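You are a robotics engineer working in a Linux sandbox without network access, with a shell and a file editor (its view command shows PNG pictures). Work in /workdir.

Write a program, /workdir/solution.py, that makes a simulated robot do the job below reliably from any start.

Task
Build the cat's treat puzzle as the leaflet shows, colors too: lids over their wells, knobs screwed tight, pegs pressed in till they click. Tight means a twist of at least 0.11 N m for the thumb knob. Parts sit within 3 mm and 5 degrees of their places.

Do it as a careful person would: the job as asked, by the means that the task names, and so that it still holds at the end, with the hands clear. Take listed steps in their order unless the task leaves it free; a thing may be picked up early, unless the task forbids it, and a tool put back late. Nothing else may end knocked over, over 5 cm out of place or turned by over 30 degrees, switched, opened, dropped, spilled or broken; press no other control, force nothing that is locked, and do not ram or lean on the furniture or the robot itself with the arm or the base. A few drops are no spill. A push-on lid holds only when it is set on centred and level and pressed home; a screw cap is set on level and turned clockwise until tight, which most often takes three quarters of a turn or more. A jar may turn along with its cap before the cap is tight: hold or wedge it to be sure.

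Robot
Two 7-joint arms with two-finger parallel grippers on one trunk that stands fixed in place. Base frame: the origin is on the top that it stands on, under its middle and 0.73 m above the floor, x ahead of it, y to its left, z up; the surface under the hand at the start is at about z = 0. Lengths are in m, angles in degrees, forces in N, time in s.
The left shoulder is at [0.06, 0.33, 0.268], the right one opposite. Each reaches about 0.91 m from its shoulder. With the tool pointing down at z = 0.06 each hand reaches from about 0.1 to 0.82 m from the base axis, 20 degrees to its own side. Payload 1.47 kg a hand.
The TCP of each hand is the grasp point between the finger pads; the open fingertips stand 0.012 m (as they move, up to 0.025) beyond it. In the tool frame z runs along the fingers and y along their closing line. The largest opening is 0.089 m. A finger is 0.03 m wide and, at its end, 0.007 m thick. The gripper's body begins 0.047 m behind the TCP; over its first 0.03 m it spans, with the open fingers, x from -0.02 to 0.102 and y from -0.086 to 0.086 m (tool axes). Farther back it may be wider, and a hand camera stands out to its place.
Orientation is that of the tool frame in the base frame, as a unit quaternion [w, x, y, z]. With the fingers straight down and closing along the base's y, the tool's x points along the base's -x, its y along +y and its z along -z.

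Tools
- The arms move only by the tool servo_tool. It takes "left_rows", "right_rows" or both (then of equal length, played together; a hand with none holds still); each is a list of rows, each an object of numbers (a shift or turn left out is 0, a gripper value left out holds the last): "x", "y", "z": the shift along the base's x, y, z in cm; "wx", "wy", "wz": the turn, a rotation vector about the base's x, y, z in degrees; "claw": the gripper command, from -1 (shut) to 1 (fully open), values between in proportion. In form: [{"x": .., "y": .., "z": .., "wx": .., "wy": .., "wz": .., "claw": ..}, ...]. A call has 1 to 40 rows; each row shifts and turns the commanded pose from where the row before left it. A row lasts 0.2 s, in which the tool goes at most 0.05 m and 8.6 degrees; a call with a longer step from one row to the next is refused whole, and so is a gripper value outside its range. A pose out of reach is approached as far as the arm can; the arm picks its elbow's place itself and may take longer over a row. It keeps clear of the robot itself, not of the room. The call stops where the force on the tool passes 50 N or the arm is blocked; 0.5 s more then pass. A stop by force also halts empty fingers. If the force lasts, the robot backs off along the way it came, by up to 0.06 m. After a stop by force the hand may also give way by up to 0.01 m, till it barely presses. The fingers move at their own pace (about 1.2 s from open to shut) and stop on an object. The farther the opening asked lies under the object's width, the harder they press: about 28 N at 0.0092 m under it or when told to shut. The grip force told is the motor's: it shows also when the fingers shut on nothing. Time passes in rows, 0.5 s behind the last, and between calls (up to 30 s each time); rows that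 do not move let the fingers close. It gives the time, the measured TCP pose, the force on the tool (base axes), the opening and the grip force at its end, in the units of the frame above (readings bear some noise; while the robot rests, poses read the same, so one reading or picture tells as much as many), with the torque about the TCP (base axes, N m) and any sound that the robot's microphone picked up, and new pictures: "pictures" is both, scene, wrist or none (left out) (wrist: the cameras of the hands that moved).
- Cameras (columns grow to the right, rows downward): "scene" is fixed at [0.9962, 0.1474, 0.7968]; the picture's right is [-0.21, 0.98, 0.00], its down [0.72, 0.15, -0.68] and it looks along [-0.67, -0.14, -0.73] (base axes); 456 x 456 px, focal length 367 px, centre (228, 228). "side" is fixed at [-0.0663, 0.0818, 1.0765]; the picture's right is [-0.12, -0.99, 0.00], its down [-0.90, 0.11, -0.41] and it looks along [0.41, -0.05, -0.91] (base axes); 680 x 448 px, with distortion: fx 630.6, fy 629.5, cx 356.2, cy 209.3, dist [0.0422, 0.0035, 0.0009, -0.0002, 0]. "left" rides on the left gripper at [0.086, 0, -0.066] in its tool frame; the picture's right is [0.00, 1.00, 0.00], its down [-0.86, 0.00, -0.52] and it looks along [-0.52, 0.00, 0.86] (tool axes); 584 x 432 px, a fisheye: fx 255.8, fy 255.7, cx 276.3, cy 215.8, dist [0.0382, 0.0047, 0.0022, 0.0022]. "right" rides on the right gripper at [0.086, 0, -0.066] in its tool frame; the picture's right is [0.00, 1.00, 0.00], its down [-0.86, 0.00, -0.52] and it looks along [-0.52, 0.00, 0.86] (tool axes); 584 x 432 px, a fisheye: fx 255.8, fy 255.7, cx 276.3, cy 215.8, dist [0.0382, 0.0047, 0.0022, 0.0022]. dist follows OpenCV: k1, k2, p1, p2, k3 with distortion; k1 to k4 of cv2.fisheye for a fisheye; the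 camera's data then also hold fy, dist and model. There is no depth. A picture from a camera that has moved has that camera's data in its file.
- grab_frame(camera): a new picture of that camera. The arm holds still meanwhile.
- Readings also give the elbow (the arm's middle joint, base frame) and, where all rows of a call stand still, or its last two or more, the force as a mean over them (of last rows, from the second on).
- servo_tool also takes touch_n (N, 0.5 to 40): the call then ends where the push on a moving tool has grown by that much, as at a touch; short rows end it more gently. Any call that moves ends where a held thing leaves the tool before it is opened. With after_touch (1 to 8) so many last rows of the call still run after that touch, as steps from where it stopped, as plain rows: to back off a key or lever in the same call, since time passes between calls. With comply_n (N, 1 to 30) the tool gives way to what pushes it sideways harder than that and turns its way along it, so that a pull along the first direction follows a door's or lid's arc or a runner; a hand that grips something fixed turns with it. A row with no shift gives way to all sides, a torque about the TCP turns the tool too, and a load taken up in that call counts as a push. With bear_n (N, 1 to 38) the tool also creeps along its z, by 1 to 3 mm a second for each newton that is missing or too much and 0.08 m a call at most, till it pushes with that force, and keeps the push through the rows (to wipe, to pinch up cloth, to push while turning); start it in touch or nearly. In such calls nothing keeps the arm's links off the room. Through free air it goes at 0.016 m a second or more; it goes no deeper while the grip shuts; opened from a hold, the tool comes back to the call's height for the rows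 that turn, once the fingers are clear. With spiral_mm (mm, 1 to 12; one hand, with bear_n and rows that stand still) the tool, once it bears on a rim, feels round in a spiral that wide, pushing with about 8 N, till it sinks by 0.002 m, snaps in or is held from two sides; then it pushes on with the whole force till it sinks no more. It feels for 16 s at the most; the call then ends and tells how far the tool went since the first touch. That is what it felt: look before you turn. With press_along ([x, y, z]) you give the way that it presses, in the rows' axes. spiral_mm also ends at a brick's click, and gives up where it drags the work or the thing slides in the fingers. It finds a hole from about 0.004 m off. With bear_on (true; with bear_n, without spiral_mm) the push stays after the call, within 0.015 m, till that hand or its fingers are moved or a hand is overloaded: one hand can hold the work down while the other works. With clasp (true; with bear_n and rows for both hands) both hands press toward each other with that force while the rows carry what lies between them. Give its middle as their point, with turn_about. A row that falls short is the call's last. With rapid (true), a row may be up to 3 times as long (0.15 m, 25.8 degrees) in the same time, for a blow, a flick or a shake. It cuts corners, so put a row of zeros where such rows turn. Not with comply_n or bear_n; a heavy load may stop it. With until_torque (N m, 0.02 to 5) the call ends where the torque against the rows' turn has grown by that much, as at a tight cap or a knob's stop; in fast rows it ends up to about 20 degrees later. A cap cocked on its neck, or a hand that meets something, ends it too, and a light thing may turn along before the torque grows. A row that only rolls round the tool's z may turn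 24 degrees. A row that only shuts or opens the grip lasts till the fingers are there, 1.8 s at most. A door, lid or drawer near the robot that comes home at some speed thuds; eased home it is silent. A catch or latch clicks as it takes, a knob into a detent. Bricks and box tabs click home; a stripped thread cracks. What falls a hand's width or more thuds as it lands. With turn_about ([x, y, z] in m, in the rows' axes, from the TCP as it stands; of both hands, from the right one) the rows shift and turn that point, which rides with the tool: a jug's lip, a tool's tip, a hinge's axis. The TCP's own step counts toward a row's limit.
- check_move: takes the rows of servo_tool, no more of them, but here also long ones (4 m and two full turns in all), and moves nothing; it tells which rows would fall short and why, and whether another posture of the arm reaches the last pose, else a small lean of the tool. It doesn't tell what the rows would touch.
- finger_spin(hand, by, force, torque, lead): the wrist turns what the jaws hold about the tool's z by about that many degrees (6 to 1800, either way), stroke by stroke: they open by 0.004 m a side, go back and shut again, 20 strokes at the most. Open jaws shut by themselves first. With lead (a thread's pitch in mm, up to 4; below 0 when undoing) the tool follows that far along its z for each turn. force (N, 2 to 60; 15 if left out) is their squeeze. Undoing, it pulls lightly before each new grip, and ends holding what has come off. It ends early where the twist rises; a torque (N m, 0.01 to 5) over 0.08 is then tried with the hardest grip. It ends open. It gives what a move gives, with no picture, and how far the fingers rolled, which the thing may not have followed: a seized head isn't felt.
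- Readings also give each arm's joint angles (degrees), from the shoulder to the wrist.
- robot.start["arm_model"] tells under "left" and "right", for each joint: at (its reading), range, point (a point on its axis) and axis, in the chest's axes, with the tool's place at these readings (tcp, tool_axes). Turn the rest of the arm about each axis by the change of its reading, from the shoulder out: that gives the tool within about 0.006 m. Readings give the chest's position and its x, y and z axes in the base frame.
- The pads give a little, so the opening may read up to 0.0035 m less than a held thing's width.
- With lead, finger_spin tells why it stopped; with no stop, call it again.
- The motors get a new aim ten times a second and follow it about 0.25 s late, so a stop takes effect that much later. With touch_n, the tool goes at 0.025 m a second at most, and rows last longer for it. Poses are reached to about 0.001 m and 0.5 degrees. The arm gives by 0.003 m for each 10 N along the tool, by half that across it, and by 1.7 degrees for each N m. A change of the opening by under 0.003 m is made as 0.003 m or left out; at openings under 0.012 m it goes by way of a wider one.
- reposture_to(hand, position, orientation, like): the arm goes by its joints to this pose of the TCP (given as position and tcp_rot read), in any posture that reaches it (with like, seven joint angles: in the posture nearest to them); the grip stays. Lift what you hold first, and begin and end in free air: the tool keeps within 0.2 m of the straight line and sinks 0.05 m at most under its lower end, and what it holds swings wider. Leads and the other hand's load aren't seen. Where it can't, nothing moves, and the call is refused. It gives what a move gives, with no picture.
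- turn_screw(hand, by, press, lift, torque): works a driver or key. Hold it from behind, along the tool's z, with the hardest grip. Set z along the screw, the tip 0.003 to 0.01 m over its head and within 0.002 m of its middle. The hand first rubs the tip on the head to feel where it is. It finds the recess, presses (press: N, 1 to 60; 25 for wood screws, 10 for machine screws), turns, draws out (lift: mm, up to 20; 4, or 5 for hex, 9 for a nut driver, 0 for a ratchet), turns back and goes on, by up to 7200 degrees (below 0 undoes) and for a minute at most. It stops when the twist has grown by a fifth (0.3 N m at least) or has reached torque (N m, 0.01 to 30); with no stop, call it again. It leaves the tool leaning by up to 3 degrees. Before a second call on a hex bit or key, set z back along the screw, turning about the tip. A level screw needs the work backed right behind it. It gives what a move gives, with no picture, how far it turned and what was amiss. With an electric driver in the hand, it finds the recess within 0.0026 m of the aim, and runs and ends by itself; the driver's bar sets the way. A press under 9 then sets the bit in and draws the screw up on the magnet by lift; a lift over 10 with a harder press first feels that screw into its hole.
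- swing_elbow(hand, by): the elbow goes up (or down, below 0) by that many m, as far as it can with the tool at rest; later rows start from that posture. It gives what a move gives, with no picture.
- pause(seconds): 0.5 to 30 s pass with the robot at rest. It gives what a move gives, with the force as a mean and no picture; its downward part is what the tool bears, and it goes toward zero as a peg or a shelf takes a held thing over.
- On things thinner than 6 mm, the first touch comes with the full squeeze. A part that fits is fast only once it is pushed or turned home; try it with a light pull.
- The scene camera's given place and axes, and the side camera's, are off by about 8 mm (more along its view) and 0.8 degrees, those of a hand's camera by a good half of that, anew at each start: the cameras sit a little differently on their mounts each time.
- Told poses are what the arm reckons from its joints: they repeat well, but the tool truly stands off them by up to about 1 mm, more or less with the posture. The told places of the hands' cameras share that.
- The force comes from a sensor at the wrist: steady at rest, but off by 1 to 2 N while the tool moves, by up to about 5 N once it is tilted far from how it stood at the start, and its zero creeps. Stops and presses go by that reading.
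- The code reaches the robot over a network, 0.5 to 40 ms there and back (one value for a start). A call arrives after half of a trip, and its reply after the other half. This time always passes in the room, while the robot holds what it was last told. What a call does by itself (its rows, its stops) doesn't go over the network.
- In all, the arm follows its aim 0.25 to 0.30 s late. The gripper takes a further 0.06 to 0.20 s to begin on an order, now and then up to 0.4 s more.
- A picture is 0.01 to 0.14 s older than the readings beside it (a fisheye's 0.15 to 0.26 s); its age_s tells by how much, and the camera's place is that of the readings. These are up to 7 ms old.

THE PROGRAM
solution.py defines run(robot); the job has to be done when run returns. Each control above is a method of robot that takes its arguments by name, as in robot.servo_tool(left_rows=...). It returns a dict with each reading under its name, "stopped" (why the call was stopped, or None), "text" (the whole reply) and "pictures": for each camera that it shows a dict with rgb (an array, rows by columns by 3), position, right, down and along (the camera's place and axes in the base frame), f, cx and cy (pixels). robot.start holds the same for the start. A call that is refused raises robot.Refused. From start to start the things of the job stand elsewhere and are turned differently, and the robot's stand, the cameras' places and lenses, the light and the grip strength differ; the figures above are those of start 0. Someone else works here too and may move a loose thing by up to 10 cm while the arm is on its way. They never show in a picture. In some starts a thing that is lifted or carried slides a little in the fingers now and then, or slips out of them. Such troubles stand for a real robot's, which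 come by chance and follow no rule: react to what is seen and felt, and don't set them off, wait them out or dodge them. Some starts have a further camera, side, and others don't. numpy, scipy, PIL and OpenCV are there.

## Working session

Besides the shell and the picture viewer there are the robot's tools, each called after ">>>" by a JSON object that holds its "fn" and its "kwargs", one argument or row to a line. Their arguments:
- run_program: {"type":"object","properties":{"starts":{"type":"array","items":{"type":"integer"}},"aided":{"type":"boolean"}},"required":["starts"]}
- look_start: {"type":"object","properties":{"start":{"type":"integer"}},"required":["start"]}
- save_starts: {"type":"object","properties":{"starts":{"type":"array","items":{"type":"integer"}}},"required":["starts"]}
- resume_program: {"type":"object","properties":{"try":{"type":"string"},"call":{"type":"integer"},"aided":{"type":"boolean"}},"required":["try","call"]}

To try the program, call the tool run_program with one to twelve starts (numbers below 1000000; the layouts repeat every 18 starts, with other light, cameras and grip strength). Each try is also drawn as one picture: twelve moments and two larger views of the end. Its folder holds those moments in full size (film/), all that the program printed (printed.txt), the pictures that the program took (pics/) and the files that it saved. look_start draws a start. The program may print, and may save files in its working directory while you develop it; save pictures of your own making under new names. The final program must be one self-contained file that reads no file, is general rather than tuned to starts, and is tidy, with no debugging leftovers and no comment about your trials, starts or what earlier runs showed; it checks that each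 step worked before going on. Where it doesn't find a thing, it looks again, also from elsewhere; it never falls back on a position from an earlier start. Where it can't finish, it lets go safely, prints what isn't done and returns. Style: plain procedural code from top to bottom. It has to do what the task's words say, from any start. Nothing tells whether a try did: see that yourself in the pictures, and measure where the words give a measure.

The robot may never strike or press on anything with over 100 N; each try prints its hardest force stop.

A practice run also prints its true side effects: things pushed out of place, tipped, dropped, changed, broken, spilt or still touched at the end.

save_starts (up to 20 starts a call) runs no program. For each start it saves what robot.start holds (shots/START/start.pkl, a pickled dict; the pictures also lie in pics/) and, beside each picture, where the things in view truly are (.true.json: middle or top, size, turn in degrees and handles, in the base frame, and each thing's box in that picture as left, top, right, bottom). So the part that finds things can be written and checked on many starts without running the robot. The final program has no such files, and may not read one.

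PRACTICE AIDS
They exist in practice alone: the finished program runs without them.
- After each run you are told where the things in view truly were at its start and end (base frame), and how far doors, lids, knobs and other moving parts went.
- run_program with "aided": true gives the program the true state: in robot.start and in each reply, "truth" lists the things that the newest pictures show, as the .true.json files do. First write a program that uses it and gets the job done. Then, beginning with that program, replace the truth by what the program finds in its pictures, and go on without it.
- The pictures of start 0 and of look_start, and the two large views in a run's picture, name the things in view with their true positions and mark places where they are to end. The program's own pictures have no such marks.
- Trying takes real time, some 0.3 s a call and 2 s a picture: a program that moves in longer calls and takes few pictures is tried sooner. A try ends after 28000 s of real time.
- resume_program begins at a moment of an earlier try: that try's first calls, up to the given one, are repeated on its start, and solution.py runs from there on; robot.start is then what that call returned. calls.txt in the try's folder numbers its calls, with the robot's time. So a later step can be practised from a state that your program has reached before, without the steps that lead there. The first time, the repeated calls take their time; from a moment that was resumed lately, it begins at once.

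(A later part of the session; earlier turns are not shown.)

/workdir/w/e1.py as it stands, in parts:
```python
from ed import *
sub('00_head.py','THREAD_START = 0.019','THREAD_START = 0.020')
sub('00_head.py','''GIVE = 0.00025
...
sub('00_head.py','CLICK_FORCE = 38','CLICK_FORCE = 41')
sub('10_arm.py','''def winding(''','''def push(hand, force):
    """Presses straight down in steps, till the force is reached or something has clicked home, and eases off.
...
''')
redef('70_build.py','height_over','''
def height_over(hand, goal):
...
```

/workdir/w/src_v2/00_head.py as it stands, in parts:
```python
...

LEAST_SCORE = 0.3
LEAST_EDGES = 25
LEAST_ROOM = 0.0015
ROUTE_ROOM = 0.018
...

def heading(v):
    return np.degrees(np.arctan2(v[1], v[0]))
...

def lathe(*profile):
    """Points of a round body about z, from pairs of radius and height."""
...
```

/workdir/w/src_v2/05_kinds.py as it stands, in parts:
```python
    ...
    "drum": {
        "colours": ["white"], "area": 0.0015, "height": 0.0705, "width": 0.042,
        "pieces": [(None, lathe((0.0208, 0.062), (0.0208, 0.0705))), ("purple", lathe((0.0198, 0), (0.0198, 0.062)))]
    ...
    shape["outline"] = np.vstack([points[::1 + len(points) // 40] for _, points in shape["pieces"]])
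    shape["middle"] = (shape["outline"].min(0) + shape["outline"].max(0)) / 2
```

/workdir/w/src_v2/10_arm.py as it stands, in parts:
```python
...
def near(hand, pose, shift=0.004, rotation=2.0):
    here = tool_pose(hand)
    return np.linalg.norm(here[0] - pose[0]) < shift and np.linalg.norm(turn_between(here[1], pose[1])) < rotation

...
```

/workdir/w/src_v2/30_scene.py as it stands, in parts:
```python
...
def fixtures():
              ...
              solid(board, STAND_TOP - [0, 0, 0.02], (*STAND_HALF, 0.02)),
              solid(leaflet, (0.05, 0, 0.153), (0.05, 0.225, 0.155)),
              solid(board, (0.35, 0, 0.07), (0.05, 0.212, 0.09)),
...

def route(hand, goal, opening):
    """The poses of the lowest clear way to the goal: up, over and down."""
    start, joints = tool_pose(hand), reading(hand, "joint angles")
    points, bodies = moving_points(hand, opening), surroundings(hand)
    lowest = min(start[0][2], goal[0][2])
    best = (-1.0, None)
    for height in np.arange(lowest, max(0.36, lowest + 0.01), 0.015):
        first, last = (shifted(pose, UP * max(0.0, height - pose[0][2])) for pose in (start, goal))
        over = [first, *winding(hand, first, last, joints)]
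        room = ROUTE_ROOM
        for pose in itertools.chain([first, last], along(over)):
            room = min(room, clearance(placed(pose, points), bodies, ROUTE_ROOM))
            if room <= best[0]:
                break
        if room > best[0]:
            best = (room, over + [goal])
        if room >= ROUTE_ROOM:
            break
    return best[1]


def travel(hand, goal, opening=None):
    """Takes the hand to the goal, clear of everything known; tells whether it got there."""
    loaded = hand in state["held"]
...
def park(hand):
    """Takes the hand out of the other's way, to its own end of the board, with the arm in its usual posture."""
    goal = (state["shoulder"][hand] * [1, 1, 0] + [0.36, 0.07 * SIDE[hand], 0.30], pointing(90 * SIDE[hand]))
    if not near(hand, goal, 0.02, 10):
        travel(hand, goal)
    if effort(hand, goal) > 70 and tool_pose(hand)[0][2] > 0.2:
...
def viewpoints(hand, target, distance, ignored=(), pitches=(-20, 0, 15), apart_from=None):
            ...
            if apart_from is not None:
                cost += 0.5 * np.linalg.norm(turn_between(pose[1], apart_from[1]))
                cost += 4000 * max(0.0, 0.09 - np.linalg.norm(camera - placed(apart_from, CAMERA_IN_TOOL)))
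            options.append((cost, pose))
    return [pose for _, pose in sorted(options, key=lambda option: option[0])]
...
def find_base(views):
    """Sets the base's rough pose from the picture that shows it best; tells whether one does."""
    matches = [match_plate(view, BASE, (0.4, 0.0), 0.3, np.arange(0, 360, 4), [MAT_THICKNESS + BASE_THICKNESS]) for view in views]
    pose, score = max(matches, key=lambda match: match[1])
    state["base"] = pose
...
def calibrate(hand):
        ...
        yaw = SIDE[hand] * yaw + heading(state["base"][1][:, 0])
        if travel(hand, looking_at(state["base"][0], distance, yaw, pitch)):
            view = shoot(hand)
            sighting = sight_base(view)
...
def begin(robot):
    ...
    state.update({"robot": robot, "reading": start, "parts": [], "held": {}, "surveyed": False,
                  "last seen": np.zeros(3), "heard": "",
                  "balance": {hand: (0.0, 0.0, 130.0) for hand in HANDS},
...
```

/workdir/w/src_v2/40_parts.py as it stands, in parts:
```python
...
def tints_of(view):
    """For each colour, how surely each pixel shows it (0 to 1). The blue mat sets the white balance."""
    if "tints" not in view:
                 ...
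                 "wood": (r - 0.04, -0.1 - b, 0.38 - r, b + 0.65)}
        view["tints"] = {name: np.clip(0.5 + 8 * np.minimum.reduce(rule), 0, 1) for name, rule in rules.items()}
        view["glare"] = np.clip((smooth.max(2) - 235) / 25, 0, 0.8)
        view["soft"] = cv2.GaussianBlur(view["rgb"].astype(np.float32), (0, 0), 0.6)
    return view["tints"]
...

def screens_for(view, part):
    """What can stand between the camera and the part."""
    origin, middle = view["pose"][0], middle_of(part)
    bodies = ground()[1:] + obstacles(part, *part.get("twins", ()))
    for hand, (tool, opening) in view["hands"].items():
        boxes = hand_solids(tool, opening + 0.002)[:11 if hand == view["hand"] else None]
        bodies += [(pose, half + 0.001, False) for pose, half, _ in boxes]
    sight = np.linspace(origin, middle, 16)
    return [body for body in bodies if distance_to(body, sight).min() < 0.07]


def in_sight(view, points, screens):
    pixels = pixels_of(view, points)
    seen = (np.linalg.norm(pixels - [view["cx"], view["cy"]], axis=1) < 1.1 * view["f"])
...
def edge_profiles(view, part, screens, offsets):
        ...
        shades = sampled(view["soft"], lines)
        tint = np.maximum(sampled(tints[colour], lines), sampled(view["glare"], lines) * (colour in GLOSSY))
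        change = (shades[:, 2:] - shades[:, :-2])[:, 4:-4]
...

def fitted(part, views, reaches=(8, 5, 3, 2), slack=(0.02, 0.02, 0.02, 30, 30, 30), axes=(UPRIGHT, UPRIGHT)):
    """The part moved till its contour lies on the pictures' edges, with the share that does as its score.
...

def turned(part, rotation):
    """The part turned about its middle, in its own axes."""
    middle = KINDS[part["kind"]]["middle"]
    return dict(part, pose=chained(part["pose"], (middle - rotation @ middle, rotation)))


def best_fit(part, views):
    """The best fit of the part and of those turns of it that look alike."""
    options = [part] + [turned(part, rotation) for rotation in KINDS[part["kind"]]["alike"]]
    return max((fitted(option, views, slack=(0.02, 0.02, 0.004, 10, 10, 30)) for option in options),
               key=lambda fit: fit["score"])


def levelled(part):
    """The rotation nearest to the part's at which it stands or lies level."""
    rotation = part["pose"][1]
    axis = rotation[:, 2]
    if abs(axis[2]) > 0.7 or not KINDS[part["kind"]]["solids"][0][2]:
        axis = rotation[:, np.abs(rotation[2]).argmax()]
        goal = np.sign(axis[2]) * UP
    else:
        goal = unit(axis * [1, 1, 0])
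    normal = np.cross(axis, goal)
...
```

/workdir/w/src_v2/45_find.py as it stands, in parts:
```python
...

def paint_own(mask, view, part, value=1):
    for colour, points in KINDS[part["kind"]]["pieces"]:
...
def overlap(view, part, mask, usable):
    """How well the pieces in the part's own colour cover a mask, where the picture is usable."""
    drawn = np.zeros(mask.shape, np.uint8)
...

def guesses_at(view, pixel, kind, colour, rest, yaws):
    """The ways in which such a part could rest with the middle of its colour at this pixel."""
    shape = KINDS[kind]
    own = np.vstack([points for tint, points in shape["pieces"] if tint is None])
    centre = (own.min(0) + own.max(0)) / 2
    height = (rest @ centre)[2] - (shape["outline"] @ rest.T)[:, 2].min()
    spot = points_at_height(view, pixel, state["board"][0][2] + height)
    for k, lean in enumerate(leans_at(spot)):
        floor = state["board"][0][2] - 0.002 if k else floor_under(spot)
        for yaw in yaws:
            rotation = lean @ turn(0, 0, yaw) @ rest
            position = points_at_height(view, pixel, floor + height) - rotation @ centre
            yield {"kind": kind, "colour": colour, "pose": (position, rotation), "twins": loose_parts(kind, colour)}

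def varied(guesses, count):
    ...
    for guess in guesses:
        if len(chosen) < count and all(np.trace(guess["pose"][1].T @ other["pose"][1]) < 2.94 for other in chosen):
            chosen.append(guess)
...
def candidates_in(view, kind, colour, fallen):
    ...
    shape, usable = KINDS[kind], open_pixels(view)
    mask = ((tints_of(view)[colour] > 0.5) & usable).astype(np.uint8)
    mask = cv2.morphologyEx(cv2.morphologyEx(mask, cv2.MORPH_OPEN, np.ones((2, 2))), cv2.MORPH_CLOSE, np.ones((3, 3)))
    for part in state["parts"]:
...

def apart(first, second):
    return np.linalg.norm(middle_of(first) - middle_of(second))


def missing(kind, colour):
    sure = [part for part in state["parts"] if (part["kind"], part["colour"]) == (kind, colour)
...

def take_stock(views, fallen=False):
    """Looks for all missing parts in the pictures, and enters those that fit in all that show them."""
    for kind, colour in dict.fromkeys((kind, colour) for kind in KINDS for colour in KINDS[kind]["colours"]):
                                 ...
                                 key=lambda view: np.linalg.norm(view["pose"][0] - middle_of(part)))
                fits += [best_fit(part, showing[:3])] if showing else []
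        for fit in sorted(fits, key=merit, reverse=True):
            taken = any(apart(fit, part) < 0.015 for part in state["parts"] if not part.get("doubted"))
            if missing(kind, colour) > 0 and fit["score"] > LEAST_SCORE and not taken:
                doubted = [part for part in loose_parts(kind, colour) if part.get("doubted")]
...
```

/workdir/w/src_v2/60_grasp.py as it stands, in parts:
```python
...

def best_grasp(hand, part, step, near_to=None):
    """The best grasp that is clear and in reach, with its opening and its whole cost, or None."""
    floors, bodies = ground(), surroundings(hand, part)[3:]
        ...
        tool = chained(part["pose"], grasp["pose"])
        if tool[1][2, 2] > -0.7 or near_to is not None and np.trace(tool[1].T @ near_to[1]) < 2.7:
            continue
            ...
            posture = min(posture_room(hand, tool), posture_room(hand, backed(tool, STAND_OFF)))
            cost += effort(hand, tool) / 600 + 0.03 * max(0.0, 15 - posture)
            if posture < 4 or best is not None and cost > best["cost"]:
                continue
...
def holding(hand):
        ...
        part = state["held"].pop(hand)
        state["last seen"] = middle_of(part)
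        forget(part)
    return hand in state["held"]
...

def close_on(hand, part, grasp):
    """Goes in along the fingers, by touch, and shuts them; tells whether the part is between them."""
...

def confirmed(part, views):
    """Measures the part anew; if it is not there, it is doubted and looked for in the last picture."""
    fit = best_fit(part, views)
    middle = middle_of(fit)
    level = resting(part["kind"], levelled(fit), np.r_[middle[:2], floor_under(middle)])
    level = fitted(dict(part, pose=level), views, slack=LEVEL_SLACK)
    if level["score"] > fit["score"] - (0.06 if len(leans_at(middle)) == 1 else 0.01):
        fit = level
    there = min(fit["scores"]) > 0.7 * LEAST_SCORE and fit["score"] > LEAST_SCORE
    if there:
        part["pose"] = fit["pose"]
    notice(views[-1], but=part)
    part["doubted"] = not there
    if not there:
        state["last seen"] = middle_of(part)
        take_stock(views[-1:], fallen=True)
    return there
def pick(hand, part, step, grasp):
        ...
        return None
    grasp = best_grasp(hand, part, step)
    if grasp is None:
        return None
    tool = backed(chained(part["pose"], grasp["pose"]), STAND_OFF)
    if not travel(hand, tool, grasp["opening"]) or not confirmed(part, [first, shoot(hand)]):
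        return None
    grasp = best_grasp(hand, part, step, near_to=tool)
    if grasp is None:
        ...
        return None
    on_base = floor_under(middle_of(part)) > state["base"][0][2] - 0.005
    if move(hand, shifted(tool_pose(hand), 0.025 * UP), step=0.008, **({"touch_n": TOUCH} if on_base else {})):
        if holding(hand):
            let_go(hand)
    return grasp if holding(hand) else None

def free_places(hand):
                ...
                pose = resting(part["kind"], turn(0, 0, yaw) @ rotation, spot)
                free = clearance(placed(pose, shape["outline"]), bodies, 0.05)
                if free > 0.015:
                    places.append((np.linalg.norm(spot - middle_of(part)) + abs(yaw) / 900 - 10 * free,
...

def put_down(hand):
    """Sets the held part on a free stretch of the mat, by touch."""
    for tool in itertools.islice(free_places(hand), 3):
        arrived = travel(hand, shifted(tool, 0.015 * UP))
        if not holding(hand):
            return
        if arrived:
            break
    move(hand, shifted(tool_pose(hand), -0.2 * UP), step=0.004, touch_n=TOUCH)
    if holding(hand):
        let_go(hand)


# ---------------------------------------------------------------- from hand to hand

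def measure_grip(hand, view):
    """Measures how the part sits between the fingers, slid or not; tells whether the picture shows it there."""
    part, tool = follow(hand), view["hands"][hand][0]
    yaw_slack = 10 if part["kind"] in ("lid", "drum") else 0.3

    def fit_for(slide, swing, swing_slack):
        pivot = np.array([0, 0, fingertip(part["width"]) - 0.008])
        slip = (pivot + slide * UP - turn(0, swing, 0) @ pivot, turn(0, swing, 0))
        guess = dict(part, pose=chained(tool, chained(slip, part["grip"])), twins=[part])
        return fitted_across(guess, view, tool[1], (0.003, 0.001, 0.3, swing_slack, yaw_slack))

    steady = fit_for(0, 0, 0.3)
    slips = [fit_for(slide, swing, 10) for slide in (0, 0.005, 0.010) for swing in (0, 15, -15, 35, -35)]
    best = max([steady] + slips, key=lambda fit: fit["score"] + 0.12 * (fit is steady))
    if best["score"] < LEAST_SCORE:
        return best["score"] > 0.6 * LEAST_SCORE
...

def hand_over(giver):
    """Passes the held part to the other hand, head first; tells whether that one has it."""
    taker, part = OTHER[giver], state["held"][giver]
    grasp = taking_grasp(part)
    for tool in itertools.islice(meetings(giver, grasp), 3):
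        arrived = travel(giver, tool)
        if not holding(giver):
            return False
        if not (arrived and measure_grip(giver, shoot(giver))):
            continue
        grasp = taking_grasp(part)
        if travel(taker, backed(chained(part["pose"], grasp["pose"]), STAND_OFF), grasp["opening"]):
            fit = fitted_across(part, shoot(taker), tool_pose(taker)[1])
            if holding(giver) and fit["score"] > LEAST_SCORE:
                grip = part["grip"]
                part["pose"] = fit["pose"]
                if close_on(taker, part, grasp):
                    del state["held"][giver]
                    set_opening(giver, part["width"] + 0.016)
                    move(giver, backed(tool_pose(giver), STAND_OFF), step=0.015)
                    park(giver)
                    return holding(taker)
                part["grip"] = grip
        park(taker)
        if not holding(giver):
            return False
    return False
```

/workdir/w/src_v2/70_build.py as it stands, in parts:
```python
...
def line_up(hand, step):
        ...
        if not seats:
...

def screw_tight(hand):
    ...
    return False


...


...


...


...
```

```bash
cd /workdir/w && cat > e2.py <<'E'
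from ed import *
# ---- kinds
sub('05_kinds.py','''    shape["middle"] = (shape["outline"].min(0) + shape["outline"].max(0)) / 2
''','''    shape["body"] = [(colour, points) for colour, points in shape["pieces"] if colour != "wood"]
    shape["middle"] = middle_of_points(shape["outline"])
    shape["heart"] = middle_of_points(np.vstack([points for _, points in shape["body"]]))
''')
sub('05_kinds.py','"colours": ["white"], "area": 0.0015, "height": 0.0705','"colours": ["white"], "area": 0.0025, "height": 0.0705')
sub('00_head.py','def lathe(*profile):','''def middle_of_points(points):
    return (points.min(0) + points.max(0)) / 2


def lathe(*profile):''')
# ---- seeing
sub('40_parts.py','how surely each pixel shows it (0 to 1)','how surely each pixel shows it (0 to 255)')
sub('40_parts.py','''        view["tints"] = {name: np.clip(0.5 + 8 * np.minimum.reduce(rule), 0, 1) for name, rule in rules.items()}
        view["glare"] = np.clip((smooth.max(2) - 235) / 25, 0, 0.8)
''','''        view["tints"] = {name: np.clip(128 + 2040 * np.minimum.reduce(rule), 0, 255).astype(np.uint8)
                         for name, rule in rules.items()}
        view["glare"] = np.clip(10 * (smooth.max(2) - 235), 0, 204).astype(np.uint8)
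''')
sub('40_parts.py','''        tint = np.maximum(sampled(tints[colour], lines), sampled(view["glare"], lines) * (colour in GLOSSY))''',
'''        tint = np.maximum(sampled(tints[colour], lines), sampled(view["glare"], lines) * (colour in GLOSSY)) / 255''')
redef('40_parts.py','screens_for','''
def screens_for(view, part):
    """What can stand between the camera and the part, which may be another guess at a known one."""
    origin, middle = view["pose"][0], middle_of(part)
    unsure = [other for other in state["parts"]
              if other.get("doubted") or other["kind"] == part["kind"] and apart(other, part) < 0.017]
    bodies = ground()[1:] + obstacles(*unsure)
    for hand, (tool, opening) in view["hands"].items():
        boxes = hand_solids(tool, opening + 0.002)[:11 if hand == view["hand"] else None]
        bodies += [(pose, half + 0.001, False) for pose, half, _ in boxes]
    sight = np.linspace(origin, middle, 16)
    return [body for body in bodies if distance_to(body, sight).min() < 0.07]
''')
redef('45_find.py','apart','')
sub('40_parts.py','def fitted(part, views','''def apart(first, second):
    return np.linalg.norm(middle_of(first) - middle_of(second))


def fitted(part, views''')
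redef('40_parts.py','turned','''
def turned(part, rotation):
    """The part turned about the middle of its coloured body, in its own axes."""
    heart = KINDS[part["kind"]]["heart"]
    return dict(part, pose=chained(part["pose"], (heart - rotation @ heart, rotation)))


def score_of(fit):
    return fit["score"]
''')
redef('40_parts.py','best_fit','''
def best_fit(part, views):
    """The best fit of the part and of those turns of it that look alike; a poor one may be of a part that leans."""
    turns = [UPRIGHT] + KINDS[part["kind"]]["alike"]
    if abs(part["pose"][1][2, 2]) < 0.7:
        turns += [rotation @ ON_HEAD for rotation in turns]
    best = max((fitted(turned(part, rotation), views, slack=(0.02, 0.02, 0.004, 10, 10, 30)) for rotation in turns),
               key=score_of)
    while len(views) > 1 and best["score"] < GOOD_SCORE:
        leaning = max((fitted(turned(best, turn(tilt)), views) for tilt in [np.zeros(3), *25 * np.eye(3), *-25 * np.eye(3)]),
                      key=score_of)
        if leaning["score"] < best["score"] + 0.04:
            break
        best = leaning
    return best
''')
sub('00_head.py','LEAST_SCORE = 0.3\n','LEAST_SCORE = 0.3\nGOOD_SCORE = 0.45\n')
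# ---- finding
redef('45_find.py','paint_own','''
def paint_body(mask, view, part, value=1):
    for _, points in KINDS[part["kind"]]["body"]:
        paint_hull(mask, view, placed(part["pose"], points), value)
''')
sub('45_find.py','paint_own','paint_body',0)
sub('45_find.py',"How well the pieces in the part's own colour cover a mask","How well the part's coloured body covers a mask")
redef('45_find.py','guesses_at','''
def guesses_at(view, pixel, kind, colour, rest, yaws):
    """The ways in which such a part could rest with the middle of its coloured body at this pixel."""
    shape = KINDS[kind]
    height = (rest @ shape["heart"])[2] - (shape["outline"] @ rest.T)[:, 2].min()
    spot = points_at_height(view, pixel, state["board"][0][2] + height)
    for k, lean in enumerate(leans_at(spot)):
        floor = state["board"][0][2] - 0.002 if k else floor_under(spot)
        for yaw in yaws:
            rotation = lean @ turn(0, 0, yaw) @ rest
            position = points_at_height(view, pixel, floor + height) - rotation @ shape["heart"]
            yield {"kind": kind, "colour": colour, "pose": (position, rotation)}
''')
sub('45_find.py','''    mask = ((tints_of(view)[colour] > 0.5) & usable).astype(np.uint8)
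''','''    mask = (np.any([tints_of(view)[tint or colour] > 128 for tint, _ in shape["body"]], 0) & usable).astype(np.uint8)
''')
sub('45_find.py','''    """Looks for all missing parts in the pictures, and enters those that fit in all that show them."""''',
'''    """Looks for all missing parts in the pictures, and enters those that fit in two of them or more."""''')
sub('45_find.py','fits += [best_fit(part, showing[:3])] if showing else []','fits += [best_fit(part, showing[:3])] if len(showing) > 1 else []')
sub('45_find.py','''            if missing(kind, colour) > 0 and fit["score"] > LEAST_SCORE and not taken:''','''            if missing(kind, colour) > 0 and convincing(fit) and not taken:''')
sub('45_find.py','def take_stock(','''def convincing(fit):
    return fit["score"] > LEAST_SCORE and min(sorted(fit["scores"])[-2:]) > 0.7 * LEAST_SCORE


def take_stock(''')
redef('45_find.py','notice','''
def doubt(part):
    """Marks a part that is not where it was seen last."""
    part["doubted"] = True
    state["lost at"] = middle_of(part)


def notice(view, but):
    """Checks the other loose parts near the camera against a new picture, and doubts those that have gone."""
    for part in state["parts"]:
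        if "seat" in part or part is but or part.get("doubted") or part["score"] < GOOD_SCORE:
            continue
        if np.linalg.norm(middle_of(part) - view["pose"][0]) < 0.3 and share_seen(view, part) > 0.7:
            if fitted(part, [view], (4, 2), (0.002, 0.002, 0.001, 3, 3, 5))["score"] < 0.6 * LEAST_SCORE:
                doubt(part)
''')
E
python3 e2.py && grep -n "twins" src/*.py; cat t47.py | cut -c1-200; ls t2*.py t3*.py | head -0; grep -l "load_survey" t*.py
```

```text
src/60_grasp.py:237:        guess = dict(part, pose=chained(tool, chained(slip, part["grip"])), twins=[part])
from sets import *
import copy
base=copy.deepcopy(KINDS['post']['pieces'])
def cross_metric(part,views):
    tot=0
    for v in views:
        tints_of(v);scr=screens_for(v,part)
        g=np.array([(a,b,0.1) for a in(-0.002,0,0.002) for b in(-0.0085,-0.0075,-0.0065,0.0065,0.0075,0.0085)])
        def col(P):
            W=placed(part['pose'],P);ok=in_sight(v,W,scr)
            return np.log(sampled(v['soft'],pixels_of(v,W)).mean(1)+5)[ok].mean() if ok.sum()>5 else np.nan
        tot+=np.nan_to_num(col(g)-col(g[:,[1,0,2]]))
    return tot
for run in RUNS:
    for what,k,mid,ns in pairs(run,'post'):
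        V=[loadview(run,n) for n in ns];asat(V[-1])
        p,t=true_part(V[-1],'post',mid)
        if p is None or t['tilt']>2: continue
        pose=true_pose(t);s=''
        for var in (0,1):
            KINDS['post']['pieces']=base+[(None,box_points((-0.01,sg*0.0053,0.0999),(0.01,sg*0.01,0.1),1)) for sg in(1,-1)]*var
            P=dict(p,pose=shifted(pose,np.array([0.001,-0.001,0])),twins=[p])
            f=[fitted(q,V,slack=(0.02,0.02,0.004,10,10,30)) for q in(P,turned(P,turn(0,0,90)))]
            s+=f" | {f[0]['score']:.2f} {f[1]['score']:.2f} err {((middle_of(f[0])-t['centre'])*1000).round(1)} cross {cross_metric(f[0],V):.2f} {cross_metric(f[1],V):.2f}"
        print(run[4:],what,ns,s)
t11.py
t12.py
t13.py
t14.py
t15.py
t25.py
t27.py
t28.py
t31.py
```

```bash
cd /workdir/w && cat > t51.py <<'E'
from sets import *
for run in RUNS:
    out=[]
    for what,k,mid,ns in pairs(run,'peg'):
        V=[loadview(run,n) for n in ns];asat(V[-1])
        if what!='pick': continue
        p,t=true_part(V[-1],k,mid)
        if p is None or abs(t['tilt']-90)>25: continue
        f=[fitted(turned(p,R),V,slack=(0.02,0.02,0.004,10,10,30)) for R in(UPRIGHT,ON_HEAD)]
        f.sort(key=lambda f:np.linalg.norm(middle_of(f)-t['centre']))
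        out.append(f"{ns[0]}{k[0]}:{f[0]['score']:.2f}/{f[1]['score']:.2f} e{np.linalg.norm(middle_of(f[0])-t['centre'])*1000:.1f}"+(' !!' if f[0]['score']<f[1]['score']+0.04 else ''))
    print(run,' | '.join(out))
E
python3 t51.py
```

```text
011_start0 61s:0.66/0.51 e0.3 | 68s:0.79/0.54 e0.6 | 70s:0.82/0.56 e0.9 | 77t:0.77/0.56 e0.7 | 84t:0.77/0.59 e0.5
013_start1 69s:0.84/0.55 e1.2 | 75s:0.58/0.48 e0.9 | 81t:0.65/0.49 e0.4 | 87t:0.72/0.50 e0.6 | 89t:0.76/0.53 e1.2
013_start2 58s:0.80/0.56 e1.4 | 61s:0.78/0.51 e0.9 | 66s:0.82/0.52 e1.0 | 72s:0.70/0.57 e2.0 | 78t:0.73/0.51 e1.8 | 90t:0.61/0.57 e1.0 !! | 96t:0.71/0.50 e1.0
013_start4 64s:0.81/0.55 e1.0 | 70s:0.75/0.51 e0.9 | 72s:0.83/0.57 e0.9 | 78t:0.81/0.52 e0.7 | 84t:0.70/0.69 e1.3 !! | 86t:0.77/0.57 e1.4 | 115t:0.67/0.53 e0.4 | 117t:0.73/0.52 e1.5 | 120t:0.65/0.43 e1.0
013_start5 59s:0.81/0.56 e0.6 | 65s:0.59/0.50 e0.8 | 67s:0.79/0.47 e0.2 | 73t:0.74/0.54 e0.8 | 79t:0.61/0.50 e0.6 | 81t:0.74/0.51 e0.3
013_start6 65s:0.71/0.44 e1.2 | 67s:0.80/0.50 e1.2 | 73s:0.77/0.51 e1.4 | 75s:0.82/0.58 e1.1 | 81t:0.78/0.57 e1.3 | 87t:0.65/0.54 e1.5
013_start8 61s:0.78/0.57 e0.4 | 63s:0.78/0.53 e1.0 | 69s:0.62/0.47 e1.2 | 75t:0.72/0.54 e1.1
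013_start10 63s:0.58/0.41 e1.9 | 69s:0.62/0.44 e1.3 | 82s:0.57/0.44 e0.1 | 88t:0.61/0.45 e0.8 | 93t:0.56/0.46 e1.6 | 99t:0.76/0.50 e0.7
013_start12 63s:0.77/0.54 e0.6 | 69s:0.79/0.49 e0.4 | 75t:0.67/0.53 e1.0 | 81t:0.76/0.51 e0.8 | 83t:0.75/0.49 e0.9
```

```bash
cd /workdir/w && cat > t52.py <<'E'
from sets import *
for run in RUNS:
    out=[];cur=None;H=[]
    for l in open(f'../runs/{run}/log.txt'):
        if '> hand_over' in l: cur=[]
        elif ' shoot ' in l and cur is not None: cur.append(int(l.split()[-1]))
        elif '< hand_over' in l: H.append(cur[-2:]);cur=None
    for ns in H:
        if len(ns)<2: continue
        V=[loadview(run,n) for n in ns];asat(V[-1])
        p=follow(V[0]['hand']);s=f"{ns[0]}{p['kind'][:2]}:"
        for v in V:
            f=[fitted_across(turned(p,R),v,v['hands'][v['hand']][0][1]) for R in(UPRIGHT,ON_HEAD)]
            s+=f" {f[0]['score']:.2f}/{f[1]['score']:.2f}"
        out.append(s)
    print(run,' | '.join(out))
E
python3 t52.py
```

```text
011_start0 63sh: 0.30/0.20 0.57/0.45 | 72sh: 0.30/0.21 0.56/0.45 | 79ta: 0.52/0.32 0.56/0.39 | 86ta: 0.48/0.27 0.47/0.29
013_start1 71sh: 0.37/0.21 0.54/0.43 | 77sh: 0.36/0.19 0.53/0.43 | 83ta: 0.45/0.27 0.56/0.50 | 91ta: 0.46/0.27 0.58/0.46
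013_start2 63sh: 0.38/0.22 0.54/0.45 | 68sh: 0.57/0.30 0.57/0.47 | 74sh: 0.54/0.31 0.59/0.47 | 80ta: 0.49/0.30 0.52/0.43 | 92ta: 0.38/0.30 0.44/0.35 | 98ta: 0.50/0.31 0.57/0.46
013_start4 66sh: 0.55/0.28 0.62/0.47 | 74sh: 0.32/0.20 0.58/0.47 | 80ta: 0.62/0.30 0.65/0.50 | 90ta: 0.32/0.36 0.47/0.57 | 122ta: 0.46/0.22 0.52/0.38
013_start5 61sh: 0.32/0.21 0.61/0.50 | 69sh: 0.56/0.26 0.63/0.45 | 75ta: 0.35/0.24 0.65/0.49 | 83ta: 0.45/0.25 0.59/0.45
013_start6 55cu: 0.38/0.24 0.51/0.30 | 69sh: 0.56/0.27 0.60/0.46 | 77sh: 0.33/0.22 0.52/0.43 | 83ta: 0.48/0.29 0.53/0.39 | 89ta: 0.47/0.23 0.57/0.48
013_start8 65sh: 0.33/0.21 0.53/0.44 | 71sh: 0.53/0.31 0.59/0.50 | 77ta: 0.45/0.27 0.52/0.40 | 126dr: 0.42/0.16 0.34/0.18 | 136dr: 0.40/0.17 0.58/0.23 | 147dr: 0.44/0.23 0.58/0.18
013_start10 65sh: 0.55/0.28 0.61/0.45 | 71sh: 0.56/0.31 0.64/0.42 | 84sh: 0.34/0.22 0.58/0.42 | 90ta: 0.54/0.37 0.46/0.32 | 95ta: 0.44/0.26 0.61/0.47 | 101ta: 0.63/0.34 0.59/0.43
013_start12 65sh: 0.36/0.20 0.59/0.44 | 71sh: 0.53/0.26 0.58/0.45 | 77ta: 0.46/0.28 0.42/0.27 | 85ta: 0.59/0.31 0.60/0.46
```

```bash
cd /workdir/w && cat > e3.py <<'E'
from ed import *
sub('30_scene.py','(0.05, 0.225, 0.155)','(0.05, 0.213, 0.155)')
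redef('30_scene.py','route','''
def route(hand, goal, opening):
    """The lowest clear way to the goal, up, over and down: its least room and its poses."""
    start, joints = tool_pose(hand), reading(hand, "joint angles")
    points, bodies = moving_points(hand, opening), surroundings(hand)
    lowest = min(start[0][2], goal[0][2])
    best = (-np.inf, None)
    for height in np.arange(lowest, max(0.36, lowest + 0.01), 0.015):
        first, last = (shifted(pose, UP * max(0.0, height - pose[0][2])) for pose in (start, goal))
        if best[0] > 0.005 and min(posture_room(hand, first), posture_room(hand, last)) < 0:
            break
        over = [first, *winding(hand, first, last, joints)]
        room = ROUTE_ROOM
        for pose in itertools.chain([first, last], along(over)):
            room = min(room, clearance(placed(pose, points), bodies, ROUTE_ROOM))
            if room <= best[0] + 0.001:
                break
        else:
            best = (room, over + [goal])
        if best[0] > ROUTE_ROOM - 0.001:
            break
    return best
''')
redef('30_scene.py','travel','''
def go(hand, goal, opening=None):
    """Follows the route to the goal, by touch if it is tight; tells why it stopped early, or None."""
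    room, poses = route(hand, goal, opening)
    step, swing = (0.025, 7.0) if hand in state["held"] else (0.04, 8.0)
    care = {} if room > 0.002 else {"touch_n": 2 * TOUCH}
    return move(hand, *poses, step=step, swing=swing, opening=opening, **care)


def travel(hand, goal, opening=None):
    """Takes the hand to the goal, if need be from a fresh posture; tells whether it got there."""
    if not go(hand, goal, opening) and not near(hand, goal):
        park(hand)
        go(hand, goal, opening)
    return near(hand, goal)
''')
sub('30_scene.py','''[0.36, 0.07 * SIDE[hand], 0.30], pointing(90 * SIDE[hand]))
    if not near(hand, goal, 0.02, 10):
        travel(hand, goal)''','''[0.34, 0.10 * SIDE[hand], 0.30], pointing(180))
    if not near(hand, goal, 0.02, 10):
        go(hand, goal)''')
sub('30_scene.py','''                cost += 0.5 * np.linalg.norm(turn_between(pose[1], apart_from[1]))
                cost += 4000 * max(0.0, 0.09 - np.linalg.norm(camera - placed(apart_from, CAMERA_IN_TOOL)))
''','''                parallax = angle_between(camera - target, placed(apart_from, CAMERA_IN_TOOL) - target)
                cost += 0.5 * turn_apart(pose, apart_from) + 12 * max(0.0, 35 - parallax)
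''')
sub('00_head.py','''def heading(v):''','''def turn_apart(first, second):
    """The angle by which two poses differ."""
    return np.degrees(np.arccos(np.clip((np.sum(first[1] * second[1]) - 1) / 2, -1, 1)))


def heading(v):''')
redef('00_head.py','tilt_of','''
def angle_between(first, second):
    return np.degrees(np.arccos(np.clip(unit(first) @ unit(second), -1, 1)))
''')
sub('10_arm.py','np.linalg.norm(turn_between(here[1], pose[1])) < rotation','turn_apart(here, pose) < rotation')
sub('45_find.py','np.trace(guess["pose"][1].T @ other["pose"][1]) < 2.94','turn_apart(guess["pose"], other["pose"]) > 14')
sub('30_scene.py','''        if travel(hand, looking_at(state["base"][0], distance, yaw, pitch)):
''','''        pose = looking_at(state["base"][0], distance, yaw, pitch)
        if posture_room(hand, pose) > 5 and travel(hand, pose):
''')
sub('30_scene.py','"last seen": np.zeros(3)','"lost at": None')
sub('30_scene.py','''    matches = [match_plate(view, BASE, (0.4, 0.0), 0.3, np.arange(0, 360, 4), [MAT_THICKNESS + BASE_THICKNESS]) for view in views]
''','''    heights = [MAT_THICKNESS + BASE_THICKNESS]
    matches = [match_plate(view, BASE, (0.4, 0.0), 0.3, np.arange(0, 360, 4), heights) for view in views]
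''')

# ---- grasp
sub('60_grasp.py','''def best_grasp(hand, part, step, near_to=None):
    """The best grasp that is clear and in reach, with its opening and its whole cost, or None."""''',
'''def best_grasp(hand, part, step, like=None, within=180):
    """The best grasp that is clear and in reach, with its opening and its whole cost, or None.

    It is turned like the given pose of the tool if possible, and within so many degrees in any case.
    """''')
sub('60_grasp.py','near_to is not None and np.trace(tool[1].T @ near_to[1]) < 2.7','like is not None and turn_apart(tool, like) > within')
sub('60_grasp.py','''            cost += effort(hand, tool) / 600 + 0.03 * max(0.0, 15 - posture)
''','''            cost += effort(hand, tool) / 600 if like is None else turn_apart(tool, like) / 300
            cost += 0.03 * max(0.0, 15 - posture)
''')
sub('60_grasp.py','''state["last seen"] = middle_of(part)
        forget(part)''','''state["lost at"] = middle_of(part)
        forget(part)''')
redef('60_grasp.py','confirmed','''
def confirmed(part, views):
    """Measures the part anew; tells whether it and its neighbours are where they were."""
    fit = best_fit(part, views)
    middle = middle_of(fit)
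    level = resting(part["kind"], levelled(fit), np.r_[middle[:2], floor_under(middle)])
    level = fitted(dict(part, pose=level), views, slack=LEVEL_SLACK)
    if level["score"] > fit["score"] - (0.06 if len(leans_at(middle)) == 1 else 0.01):
        fit = level
    if convincing(fit):
        part.update(pose=fit["pose"], score=fit["score"])
    else:
        doubt(part)
    notice(views[-1], but=part)
    return state["lost at"] is None
''')
sub('60_grasp.py','''    grasp = best_grasp(hand, part, step)
    if grasp is None:
        return None
    tool =''','''    grasp = best_grasp(hand, part, step, like=tool)
    if grasp is None:
        return None
    tool =''')
sub('60_grasp.py','near_to=tool','like=tool, within=32')
sub('60_grasp.py','''    on_base = floor_under(middle_of(part)) > state["base"][0][2] - 0.005
    if move(hand, shifted(tool_pose(hand), 0.025 * UP), step=0.008, **({"touch_n": TOUCH} if on_base else {})):
        if holding(hand):
            let_go(hand)
    return grasp if holding(hand) else None''','''    if not lift(hand, 0.025) and holding(hand):
        part["tugs"] = part.get("tugs", 0) + 1
        let_go(hand)
    return grasp if holding(hand) else None''')
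sub('60_grasp.py','def close_on(','''def lift(hand, height):
    """Lifts the held part; tells whether it came. Off the base it is drawn gently, lest that come along."""
    here = tool_pose(hand)
    if floor_under(middle_of(follow(hand))) < state["base"][0][2] - 0.005:
        return not move(hand, shifted(here, height * UP), step=0.008)
    move(hand, here)
    return not move(hand, shifted(here, height * UP), step=0.004, touch_n=TOUCH)


def close_on(''')
sub('60_grasp.py','bodies, 0.05)\n                if free > 0.015','bodies, 0.03)\n                if free > 0.015')
redef('60_grasp.py','put_down','''
def put_down(hand):
    """Sets the held part on a free stretch of the mat, by touch, or failing that on what is under it."""
    for tool in [*itertools.islice(free_places(hand), 4), None]:
        arrived = tool is None or travel(hand, shifted(tool, 0.015 * UP))
        if holding(hand) and arrived:
            depth = placed(follow(hand)["pose"], KINDS[follow(hand)["kind"]]["outline"])[:, 2].min() + 0.01
            touched = move(hand, shifted(tool_pose(hand), -depth * UP), step=0.004, touch_n=TOUCH)
            if holding(hand) and (touched or tool is None):
                let_go(hand)
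        if not holding(hand):
            return
''')
redef('60_grasp.py','measure_grip','''
def measure_grip(hand, view):
    """Measures how the part sits between the fingers, slid or swung; tells whether the picture shows it there."""
    part, tool = follow(hand), tool_pose(hand)
    yaw_slack = 10 if part["kind"] in ("lid", "drum") else 0.3
    fit, swung = (fitted_across(part, view, tool[1], (0.003, 0.001, 0.3, swing, yaw_slack)) for swing in (0.3, 10))
    if swung["score"] > max(LEAST_SCORE, fit["score"] + 0.06) and 3 < turn_apart(fit["pose"], swung["pose"]) < 15:
        part["pose"] = swung["pose"]
    elif fit["score"] > LEAST_SCORE:
        moved, sight = middle_of(fit) - middle_of(part), middle_of(fit) - view["pose"][0]
        slide = moved - sight * (moved @ tool[1][:, 0]) / (sight @ tool[1][:, 0])
        part["pose"] = shifted(fit["pose"], slide - moved if slide[2] < -0.002 else -moved / 2)
    part["grip"] = chained(inverse(tool), part["pose"])
    return max(fit["score"], swung["score"]) > 0.6 * LEAST_SCORE
''')
redef('60_grasp.py','hand_over','''
def hand_over(giver):
    """Passes the held part to the other hand, head first; tells whether that one has it."""
    taker, part = OTHER[giver], state["held"][giver]
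    for tool in itertools.islice(meetings(giver, taking_grasp(part)), 3):
        arrived = travel(giver, tool)
        if not holding(giver):
            break
        if not (arrived and measure_grip(giver, shoot(giver))):
            continue
        grasp = taking_grasp(part)
        if travel(taker, backed(chained(part["pose"], grasp["pose"]), STAND_OFF), grasp["opening"]):
            view, grip = shoot(taker), part["grip"]
            fit, backward = (fitted_across(turned(part, way), view, tool_pose(taker)[1]) for way in (UPRIGHT, ON_HEAD))
            if not holding(giver):
                break
            if backward["score"] > fit["score"]:
                part["grip"] = chained(inverse(tool_pose(giver)), turned(part, ON_HEAD)["pose"])
                break
            part["pose"] = fit["pose"]
            if fit["score"] > LEAST_SCORE and close_on(taker, part, grasp):
                del state["held"][giver]
                set_opening(giver, part["width"] + 0.016)
                move(giver, backed(tool_pose(giver), STAND_OFF), step=0.015)
                park(giver)
                return holding(taker)
            part["grip"] = grip
        park(taker)
        if not holding(giver):
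            break
    park(taker)
    return False
''')

# ---- build
sub('70_build.py','all(np.trace(seat[1].T @ other[1]) < 2.5 for other in tried)','all(turn_apart(seat, other) > 40 for other in tried)')
redef('70_build.py','screw_tight','''
def screw_tight(hand):
    """Turns the held knob till it is tight; tells whether it ran down its whole thread first. If not, undoes it."""
    thread, rolled = 360 * (THREAD_START - KNOB_SEAT) / KNOB_LEAD, 0.0
    while rolled < 1.5 * thread:
        reply = command("finger_spin", hand=hand, by=900, lead=1000 * KNOB_LEAD, torque=KNOB_TORQUE)
        rolled += max(reply["fingers rolled"], 100)
        if reply["stopped"]:
            if "torque" in reply["stopped"] and rolled > 0.7 * thread:
                return True
            break
    for _ in range(2 + int(rolled / 900)):
        if command("finger_spin", hand=hand, by=-900, lead=-1000 * KNOB_LEAD, force=40)["stopped"]:
            break
    set_opening(hand, 0)
    return False
''')
redef('70_build.py','press_home','''
def press_home(hand, part):
    """Presses on the head of a peg in its hole with the shut fingertips; tells whether it has clicked."""
    rotation = pointing(heading(-tool_pose(hand)[1][:, 0]))
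    for _ in range(3):
        if "snap" in state["heard"]:
            break
        home = (placed(part["pose"], (0, 0, KINDS[part["kind"]]["height"])) + fingertip(0) * UP, rotation)
        set_opening(hand, 0)
        settle(hand, shifted(home, (TENON + 0.002) * UP))
        touched = move(hand, shifted(home, -0.003 * UP), step=0.003, touch_n=TOUCH)
        height = height_over(hand, home)
        if touched and height < CLICK_TRAVEL + 0.003:
            push(hand, CLICK_FORCE)
        move(hand, shifted(home, 0.04 * UP), step=0.01)
        set_opening(hand, part["width"] + 0.03)
        measure_base([shoot(hand)])
        if not touched or not 0.001 < height < CLICK_TRAVEL + 0.003:
            return "snap" in state["heard"] or bool(touched) and height < 0.001 and sits_right(hand, part)
    return "snap" in state["heard"]
''')
sub('70_build.py','''        if level["score"] > max(0.8 * LEAST_SCORE, free["score"] - 0.12) and apart(level, part) < 0.003 and abs(yaw) < 4:
            return True
    part.update(pose=free["pose"], doubted=free["score"] < LEAST_SCORE)
    return False''','''        if level["score"] > max(0.8 * LEAST_SCORE, free["score"] - 0.12) and apart(level, part) < 0.003 and abs(yaw) < 4:
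            return True
    return False''')
sub('70_build.py','tells whether it is in its seat. If not, its pose is as seen."""','tells whether it is in its seat."""')
redef('70_build.py','set_in','''
def set_in(hand, step):
    """Builds the held part in; tells whether it is in its seat, and fast where it should be."""
    part = state["held"][hand]
    for _ in range(3):
        seat = line_up(hand, step)
        if seat is None:
            return False
        state["heard"] = ""
        if lower_in(hand, seat, step) and (part["kind"] != "knob" or screw_tight(hand)):
            break
        if not holding(hand):
            return False
        if not lift(hand, step["engage"] + HOVER) and holding(hand):
            break
    else:
        return False
    let_go(hand)
    part.update(seat=seat, pose=chained(state["base"], seat))
    if press_home(hand, part) if "peg" in part["kind"] else sits_right(hand, part):
        return True
    del part["seat"]
    part["score"] = 0.0
    return False
''')
E
python3 e3.py; ./lg.sh 013_start10 770 815 170 | grep -v -E " (fit|rims|p) " | head -40
```

```text
 425 1020.8 height_over -0.6
 425 1020.8 height_over -0.6
 425 1020.8 < lower_in True cpu0.0 
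 427 1024.3 > press_home (left,<orange short peg [ 0.3544 -0.081 0.0476] tilt0.1 yaw150.0>)
 432 1031.7 * servo_tool left {'touch_n': 4} [ 0.3544 -0.0815 0.0966] F [-0.5 -0.1 -0.5] w 0.0 
 436 1036.8 shoot left 75
 436 1036.8 measure_base True [ 0.3143 -0.0012 0.0341] [-0.07 0.07 0. ]
 441 1043.8 * servo_tool left {'touch_n': 4} [ 0.3538 -0.0804 0.0966] F [-0.7 -0.1 -0.5] w 0.0 
 445 1048.4 shoot left 76
 445 1048.4 measure_base True [ 0.3143 -0.001 0.0341] [-0.07 0.07 0.04]
 450 1055.8 * servo_tool left {'touch_n': 4} [ 0.3541 -0.0797 0.0962] F [-0.8 -0.2 -0.6] w 0.0 
 454 1060.7 shoot left 77
 454 1060.7 measure_base True [ 0.3145 -0.0009 0.0343] [-0.07 0.07 0.04]
 454 1060.7 < press_home False cpu0.2 
 454 1060.7 > sits_right (left,<orange short peg [ 0.3546 -0.0809 0.0473] tilt0.1 yaw150.0>)
 456 1062.2 shoot left 78
 459 1066.2 shoot left 79
 459 1066.2 measure_base True [ 0.3145 -0.0009 0.0343] [-0.06 0.07 -0.02]
 462 1070.5 shoot left 80
 462 1070.5 measure_base True [ 0.3145 -0.0009 0.0343] [-0.06 0.07 -0.02]
 462 1070.5 < sits_right False cpu0.7 
 462 1070.5 < set_in False cpu1.8 
 462 1070.5 > search ()
 468 1083.7 shoot right 81
 468 1083.7 FORGET <orange short peg [ 0.3513 -0.0812 0.047 ] tilt0.8 yaw148.1>
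 468 1083.7 FOUND <orange short peg [ 0.3339 -0.1012 0.042 ] tilt88.8 yaw-31.4> 0.54
 468 1083.7 < search None cpu0.3 
 468 1083.7 best_grasp right <orange short peg [ 0.3339 -0.1012 0.042 ] tilt88.8 yaw-31.4> <pass w0.018 c0.27 room6.0 op0.030> [[ 0.3409 -0.0897 0.0617] tilt1.2 yaw-121.4
 468 1083.7 > pick (right,<orange short peg [ 0.3339 -0.1012 0.042 ] tilt88.8 yaw-31.4>,<step short peg orange [ 0.04 -0.08 -0.012]>,<pass w0.018 c0.27 room6.0 op0.030>)
 471 1087.8 shoot right 82
 471 1087.8 confirmed True <orange short peg [ 0.335 -0.101 0.0422] tilt90.0 yaw-31.8>
 471 1087.8 best_grasp right <orange short peg [ 0.335 -0.101 0.0422] tilt90.0 yaw-31.8> <pass w0.018 c0.32 room6.7 op0.030> [[ 0.3418 -0.0899 0.0622] tilt0.0 yaw-121.8]
 474 1092.8 shoot right 83
```

```bash
cd /workdir/w && ./lg.sh 013_start10 735 770 190 | grep -v -E " (fit|rims) " | tail -24; ./lg.sh 013_start2 838 876 170 | grep -v -E " (fit|rims|p) " | head -32
```

```text
 418 1010.4 measure_grip True grip [-15.6427 0.4504 64.2165] axis [ 0.4833 -0.0038 -0.8754] x [-0.0658 -0.9973 -0.032 ]
 418 1010.4 measure_base True [ 0.3145 -0.0011 0.0344] [-0.07 0.07 -0.04]
 421 1015.3 shoot left 74
 421 1015.3 measure_grip True grip [-15.5684 0.4304 64.2787] axis [ 0.4834 -0.0041 -0.8754] x [-0.0659 -0.9973 -0.0317]
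 421 1015.3 measure_base True [ 0.3144 -0.001 0.0345] [-0.07 0.07 -0.03]
 424 1018.5 < line_up [[ 0.04 -0.08 -0.012] tilt180.0 yaw-30.0] cpu0.9 
 424 1018.5 > lower_in (left,[[ 0.04 -0.08 -0.012] tilt180.0 yaw-30.0],<step short peg orange [ 0.04 -0.08 -0.012]>)
 424 1018.5 height_over 15.0
 425 1020.8 * servo_tool left {'touch_n': 4} [ 0.3446 -0.0955 0.0858] F [-1.1 0.1 0.4] w 0.0175 stopped in row 7 (left hand): TOUCH
 425 1020.8 height_over -0.6
 425 1020.8 height_over -0.6
 455 1085.4 < push None cpu0.0 
 455 1085.4 height_over 7.4
 455 1085.4 height_over 7.4
 455 1085.4 < lower_in True cpu0.0 
 457 1088.5 > press_home (left,<green tall peg [0.4371 0.0102 0.0554] tilt0.2 yaw-149.9>)
 462 1095.4 * servo_tool left {'touch_n': 4} [0.4374 0.0098 0.1136] F [ 0.1 -0.8 0. ] w 0.0 
 466 1100.1 shoot left 83
 466 1100.1 measure_base True [0.3656 0.0502 0.0341] [-0.04 0.25 0.06]
 471 1107.1 * servo_tool left {'touch_n': 4} [0.4376 0.01 0.1132] F [ 0.3 -0.4 -0.3] w 0.0 
 475 1111.7 shoot left 84
 475 1111.7 measure_base True [0.3654 0.0503 0.0339] [-0.04 0.25 0.1 ]
 480 1118.7 * servo_tool left {'touch_n': 4} [0.4382 0.0107 0.1136] F [ 0.2 -0.5 -0.1] w 0.0 
 484 1123.2 shoot left 85
 484 1123.2 measure_base True [0.3652 0.0499 0.034 ] [-0.04 0.24 0.17]
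 484 1123.2 < press_home False cpu0.2 
 484 1123.2 > sits_right (left,<green tall peg [0.4374 0.0101 0.0552] tilt0.2 yaw-149.8>)
 486 1124.7 shoot left 86
 489 1128.9 shoot left 87
 489 1128.9 measure_base True [0.365 0.0499 0.0345] [0.24 0.24 0.23]
 492 1133.1 shoot left 88
 492 1133.1 measure_base True [0.3652 0.0499 0.0344] [0.24 0.24 0.16]
 492 1133.1 < sits_right False cpu0.7 
 492 1133.1 < set_in False cpu1.4 
 492 1133.1 > search ()
 497 1140.0 shoot left 89
 497 1140.0 FORGET <green tall peg [0.4394 0.0063 0.0557] tilt4.5 yaw-151.4>
 497 1140.0 FOUND <green tall peg [ 0.4396 -0.0248 0.042 ] tilt90.3 yaw-0.0> 0.61
```

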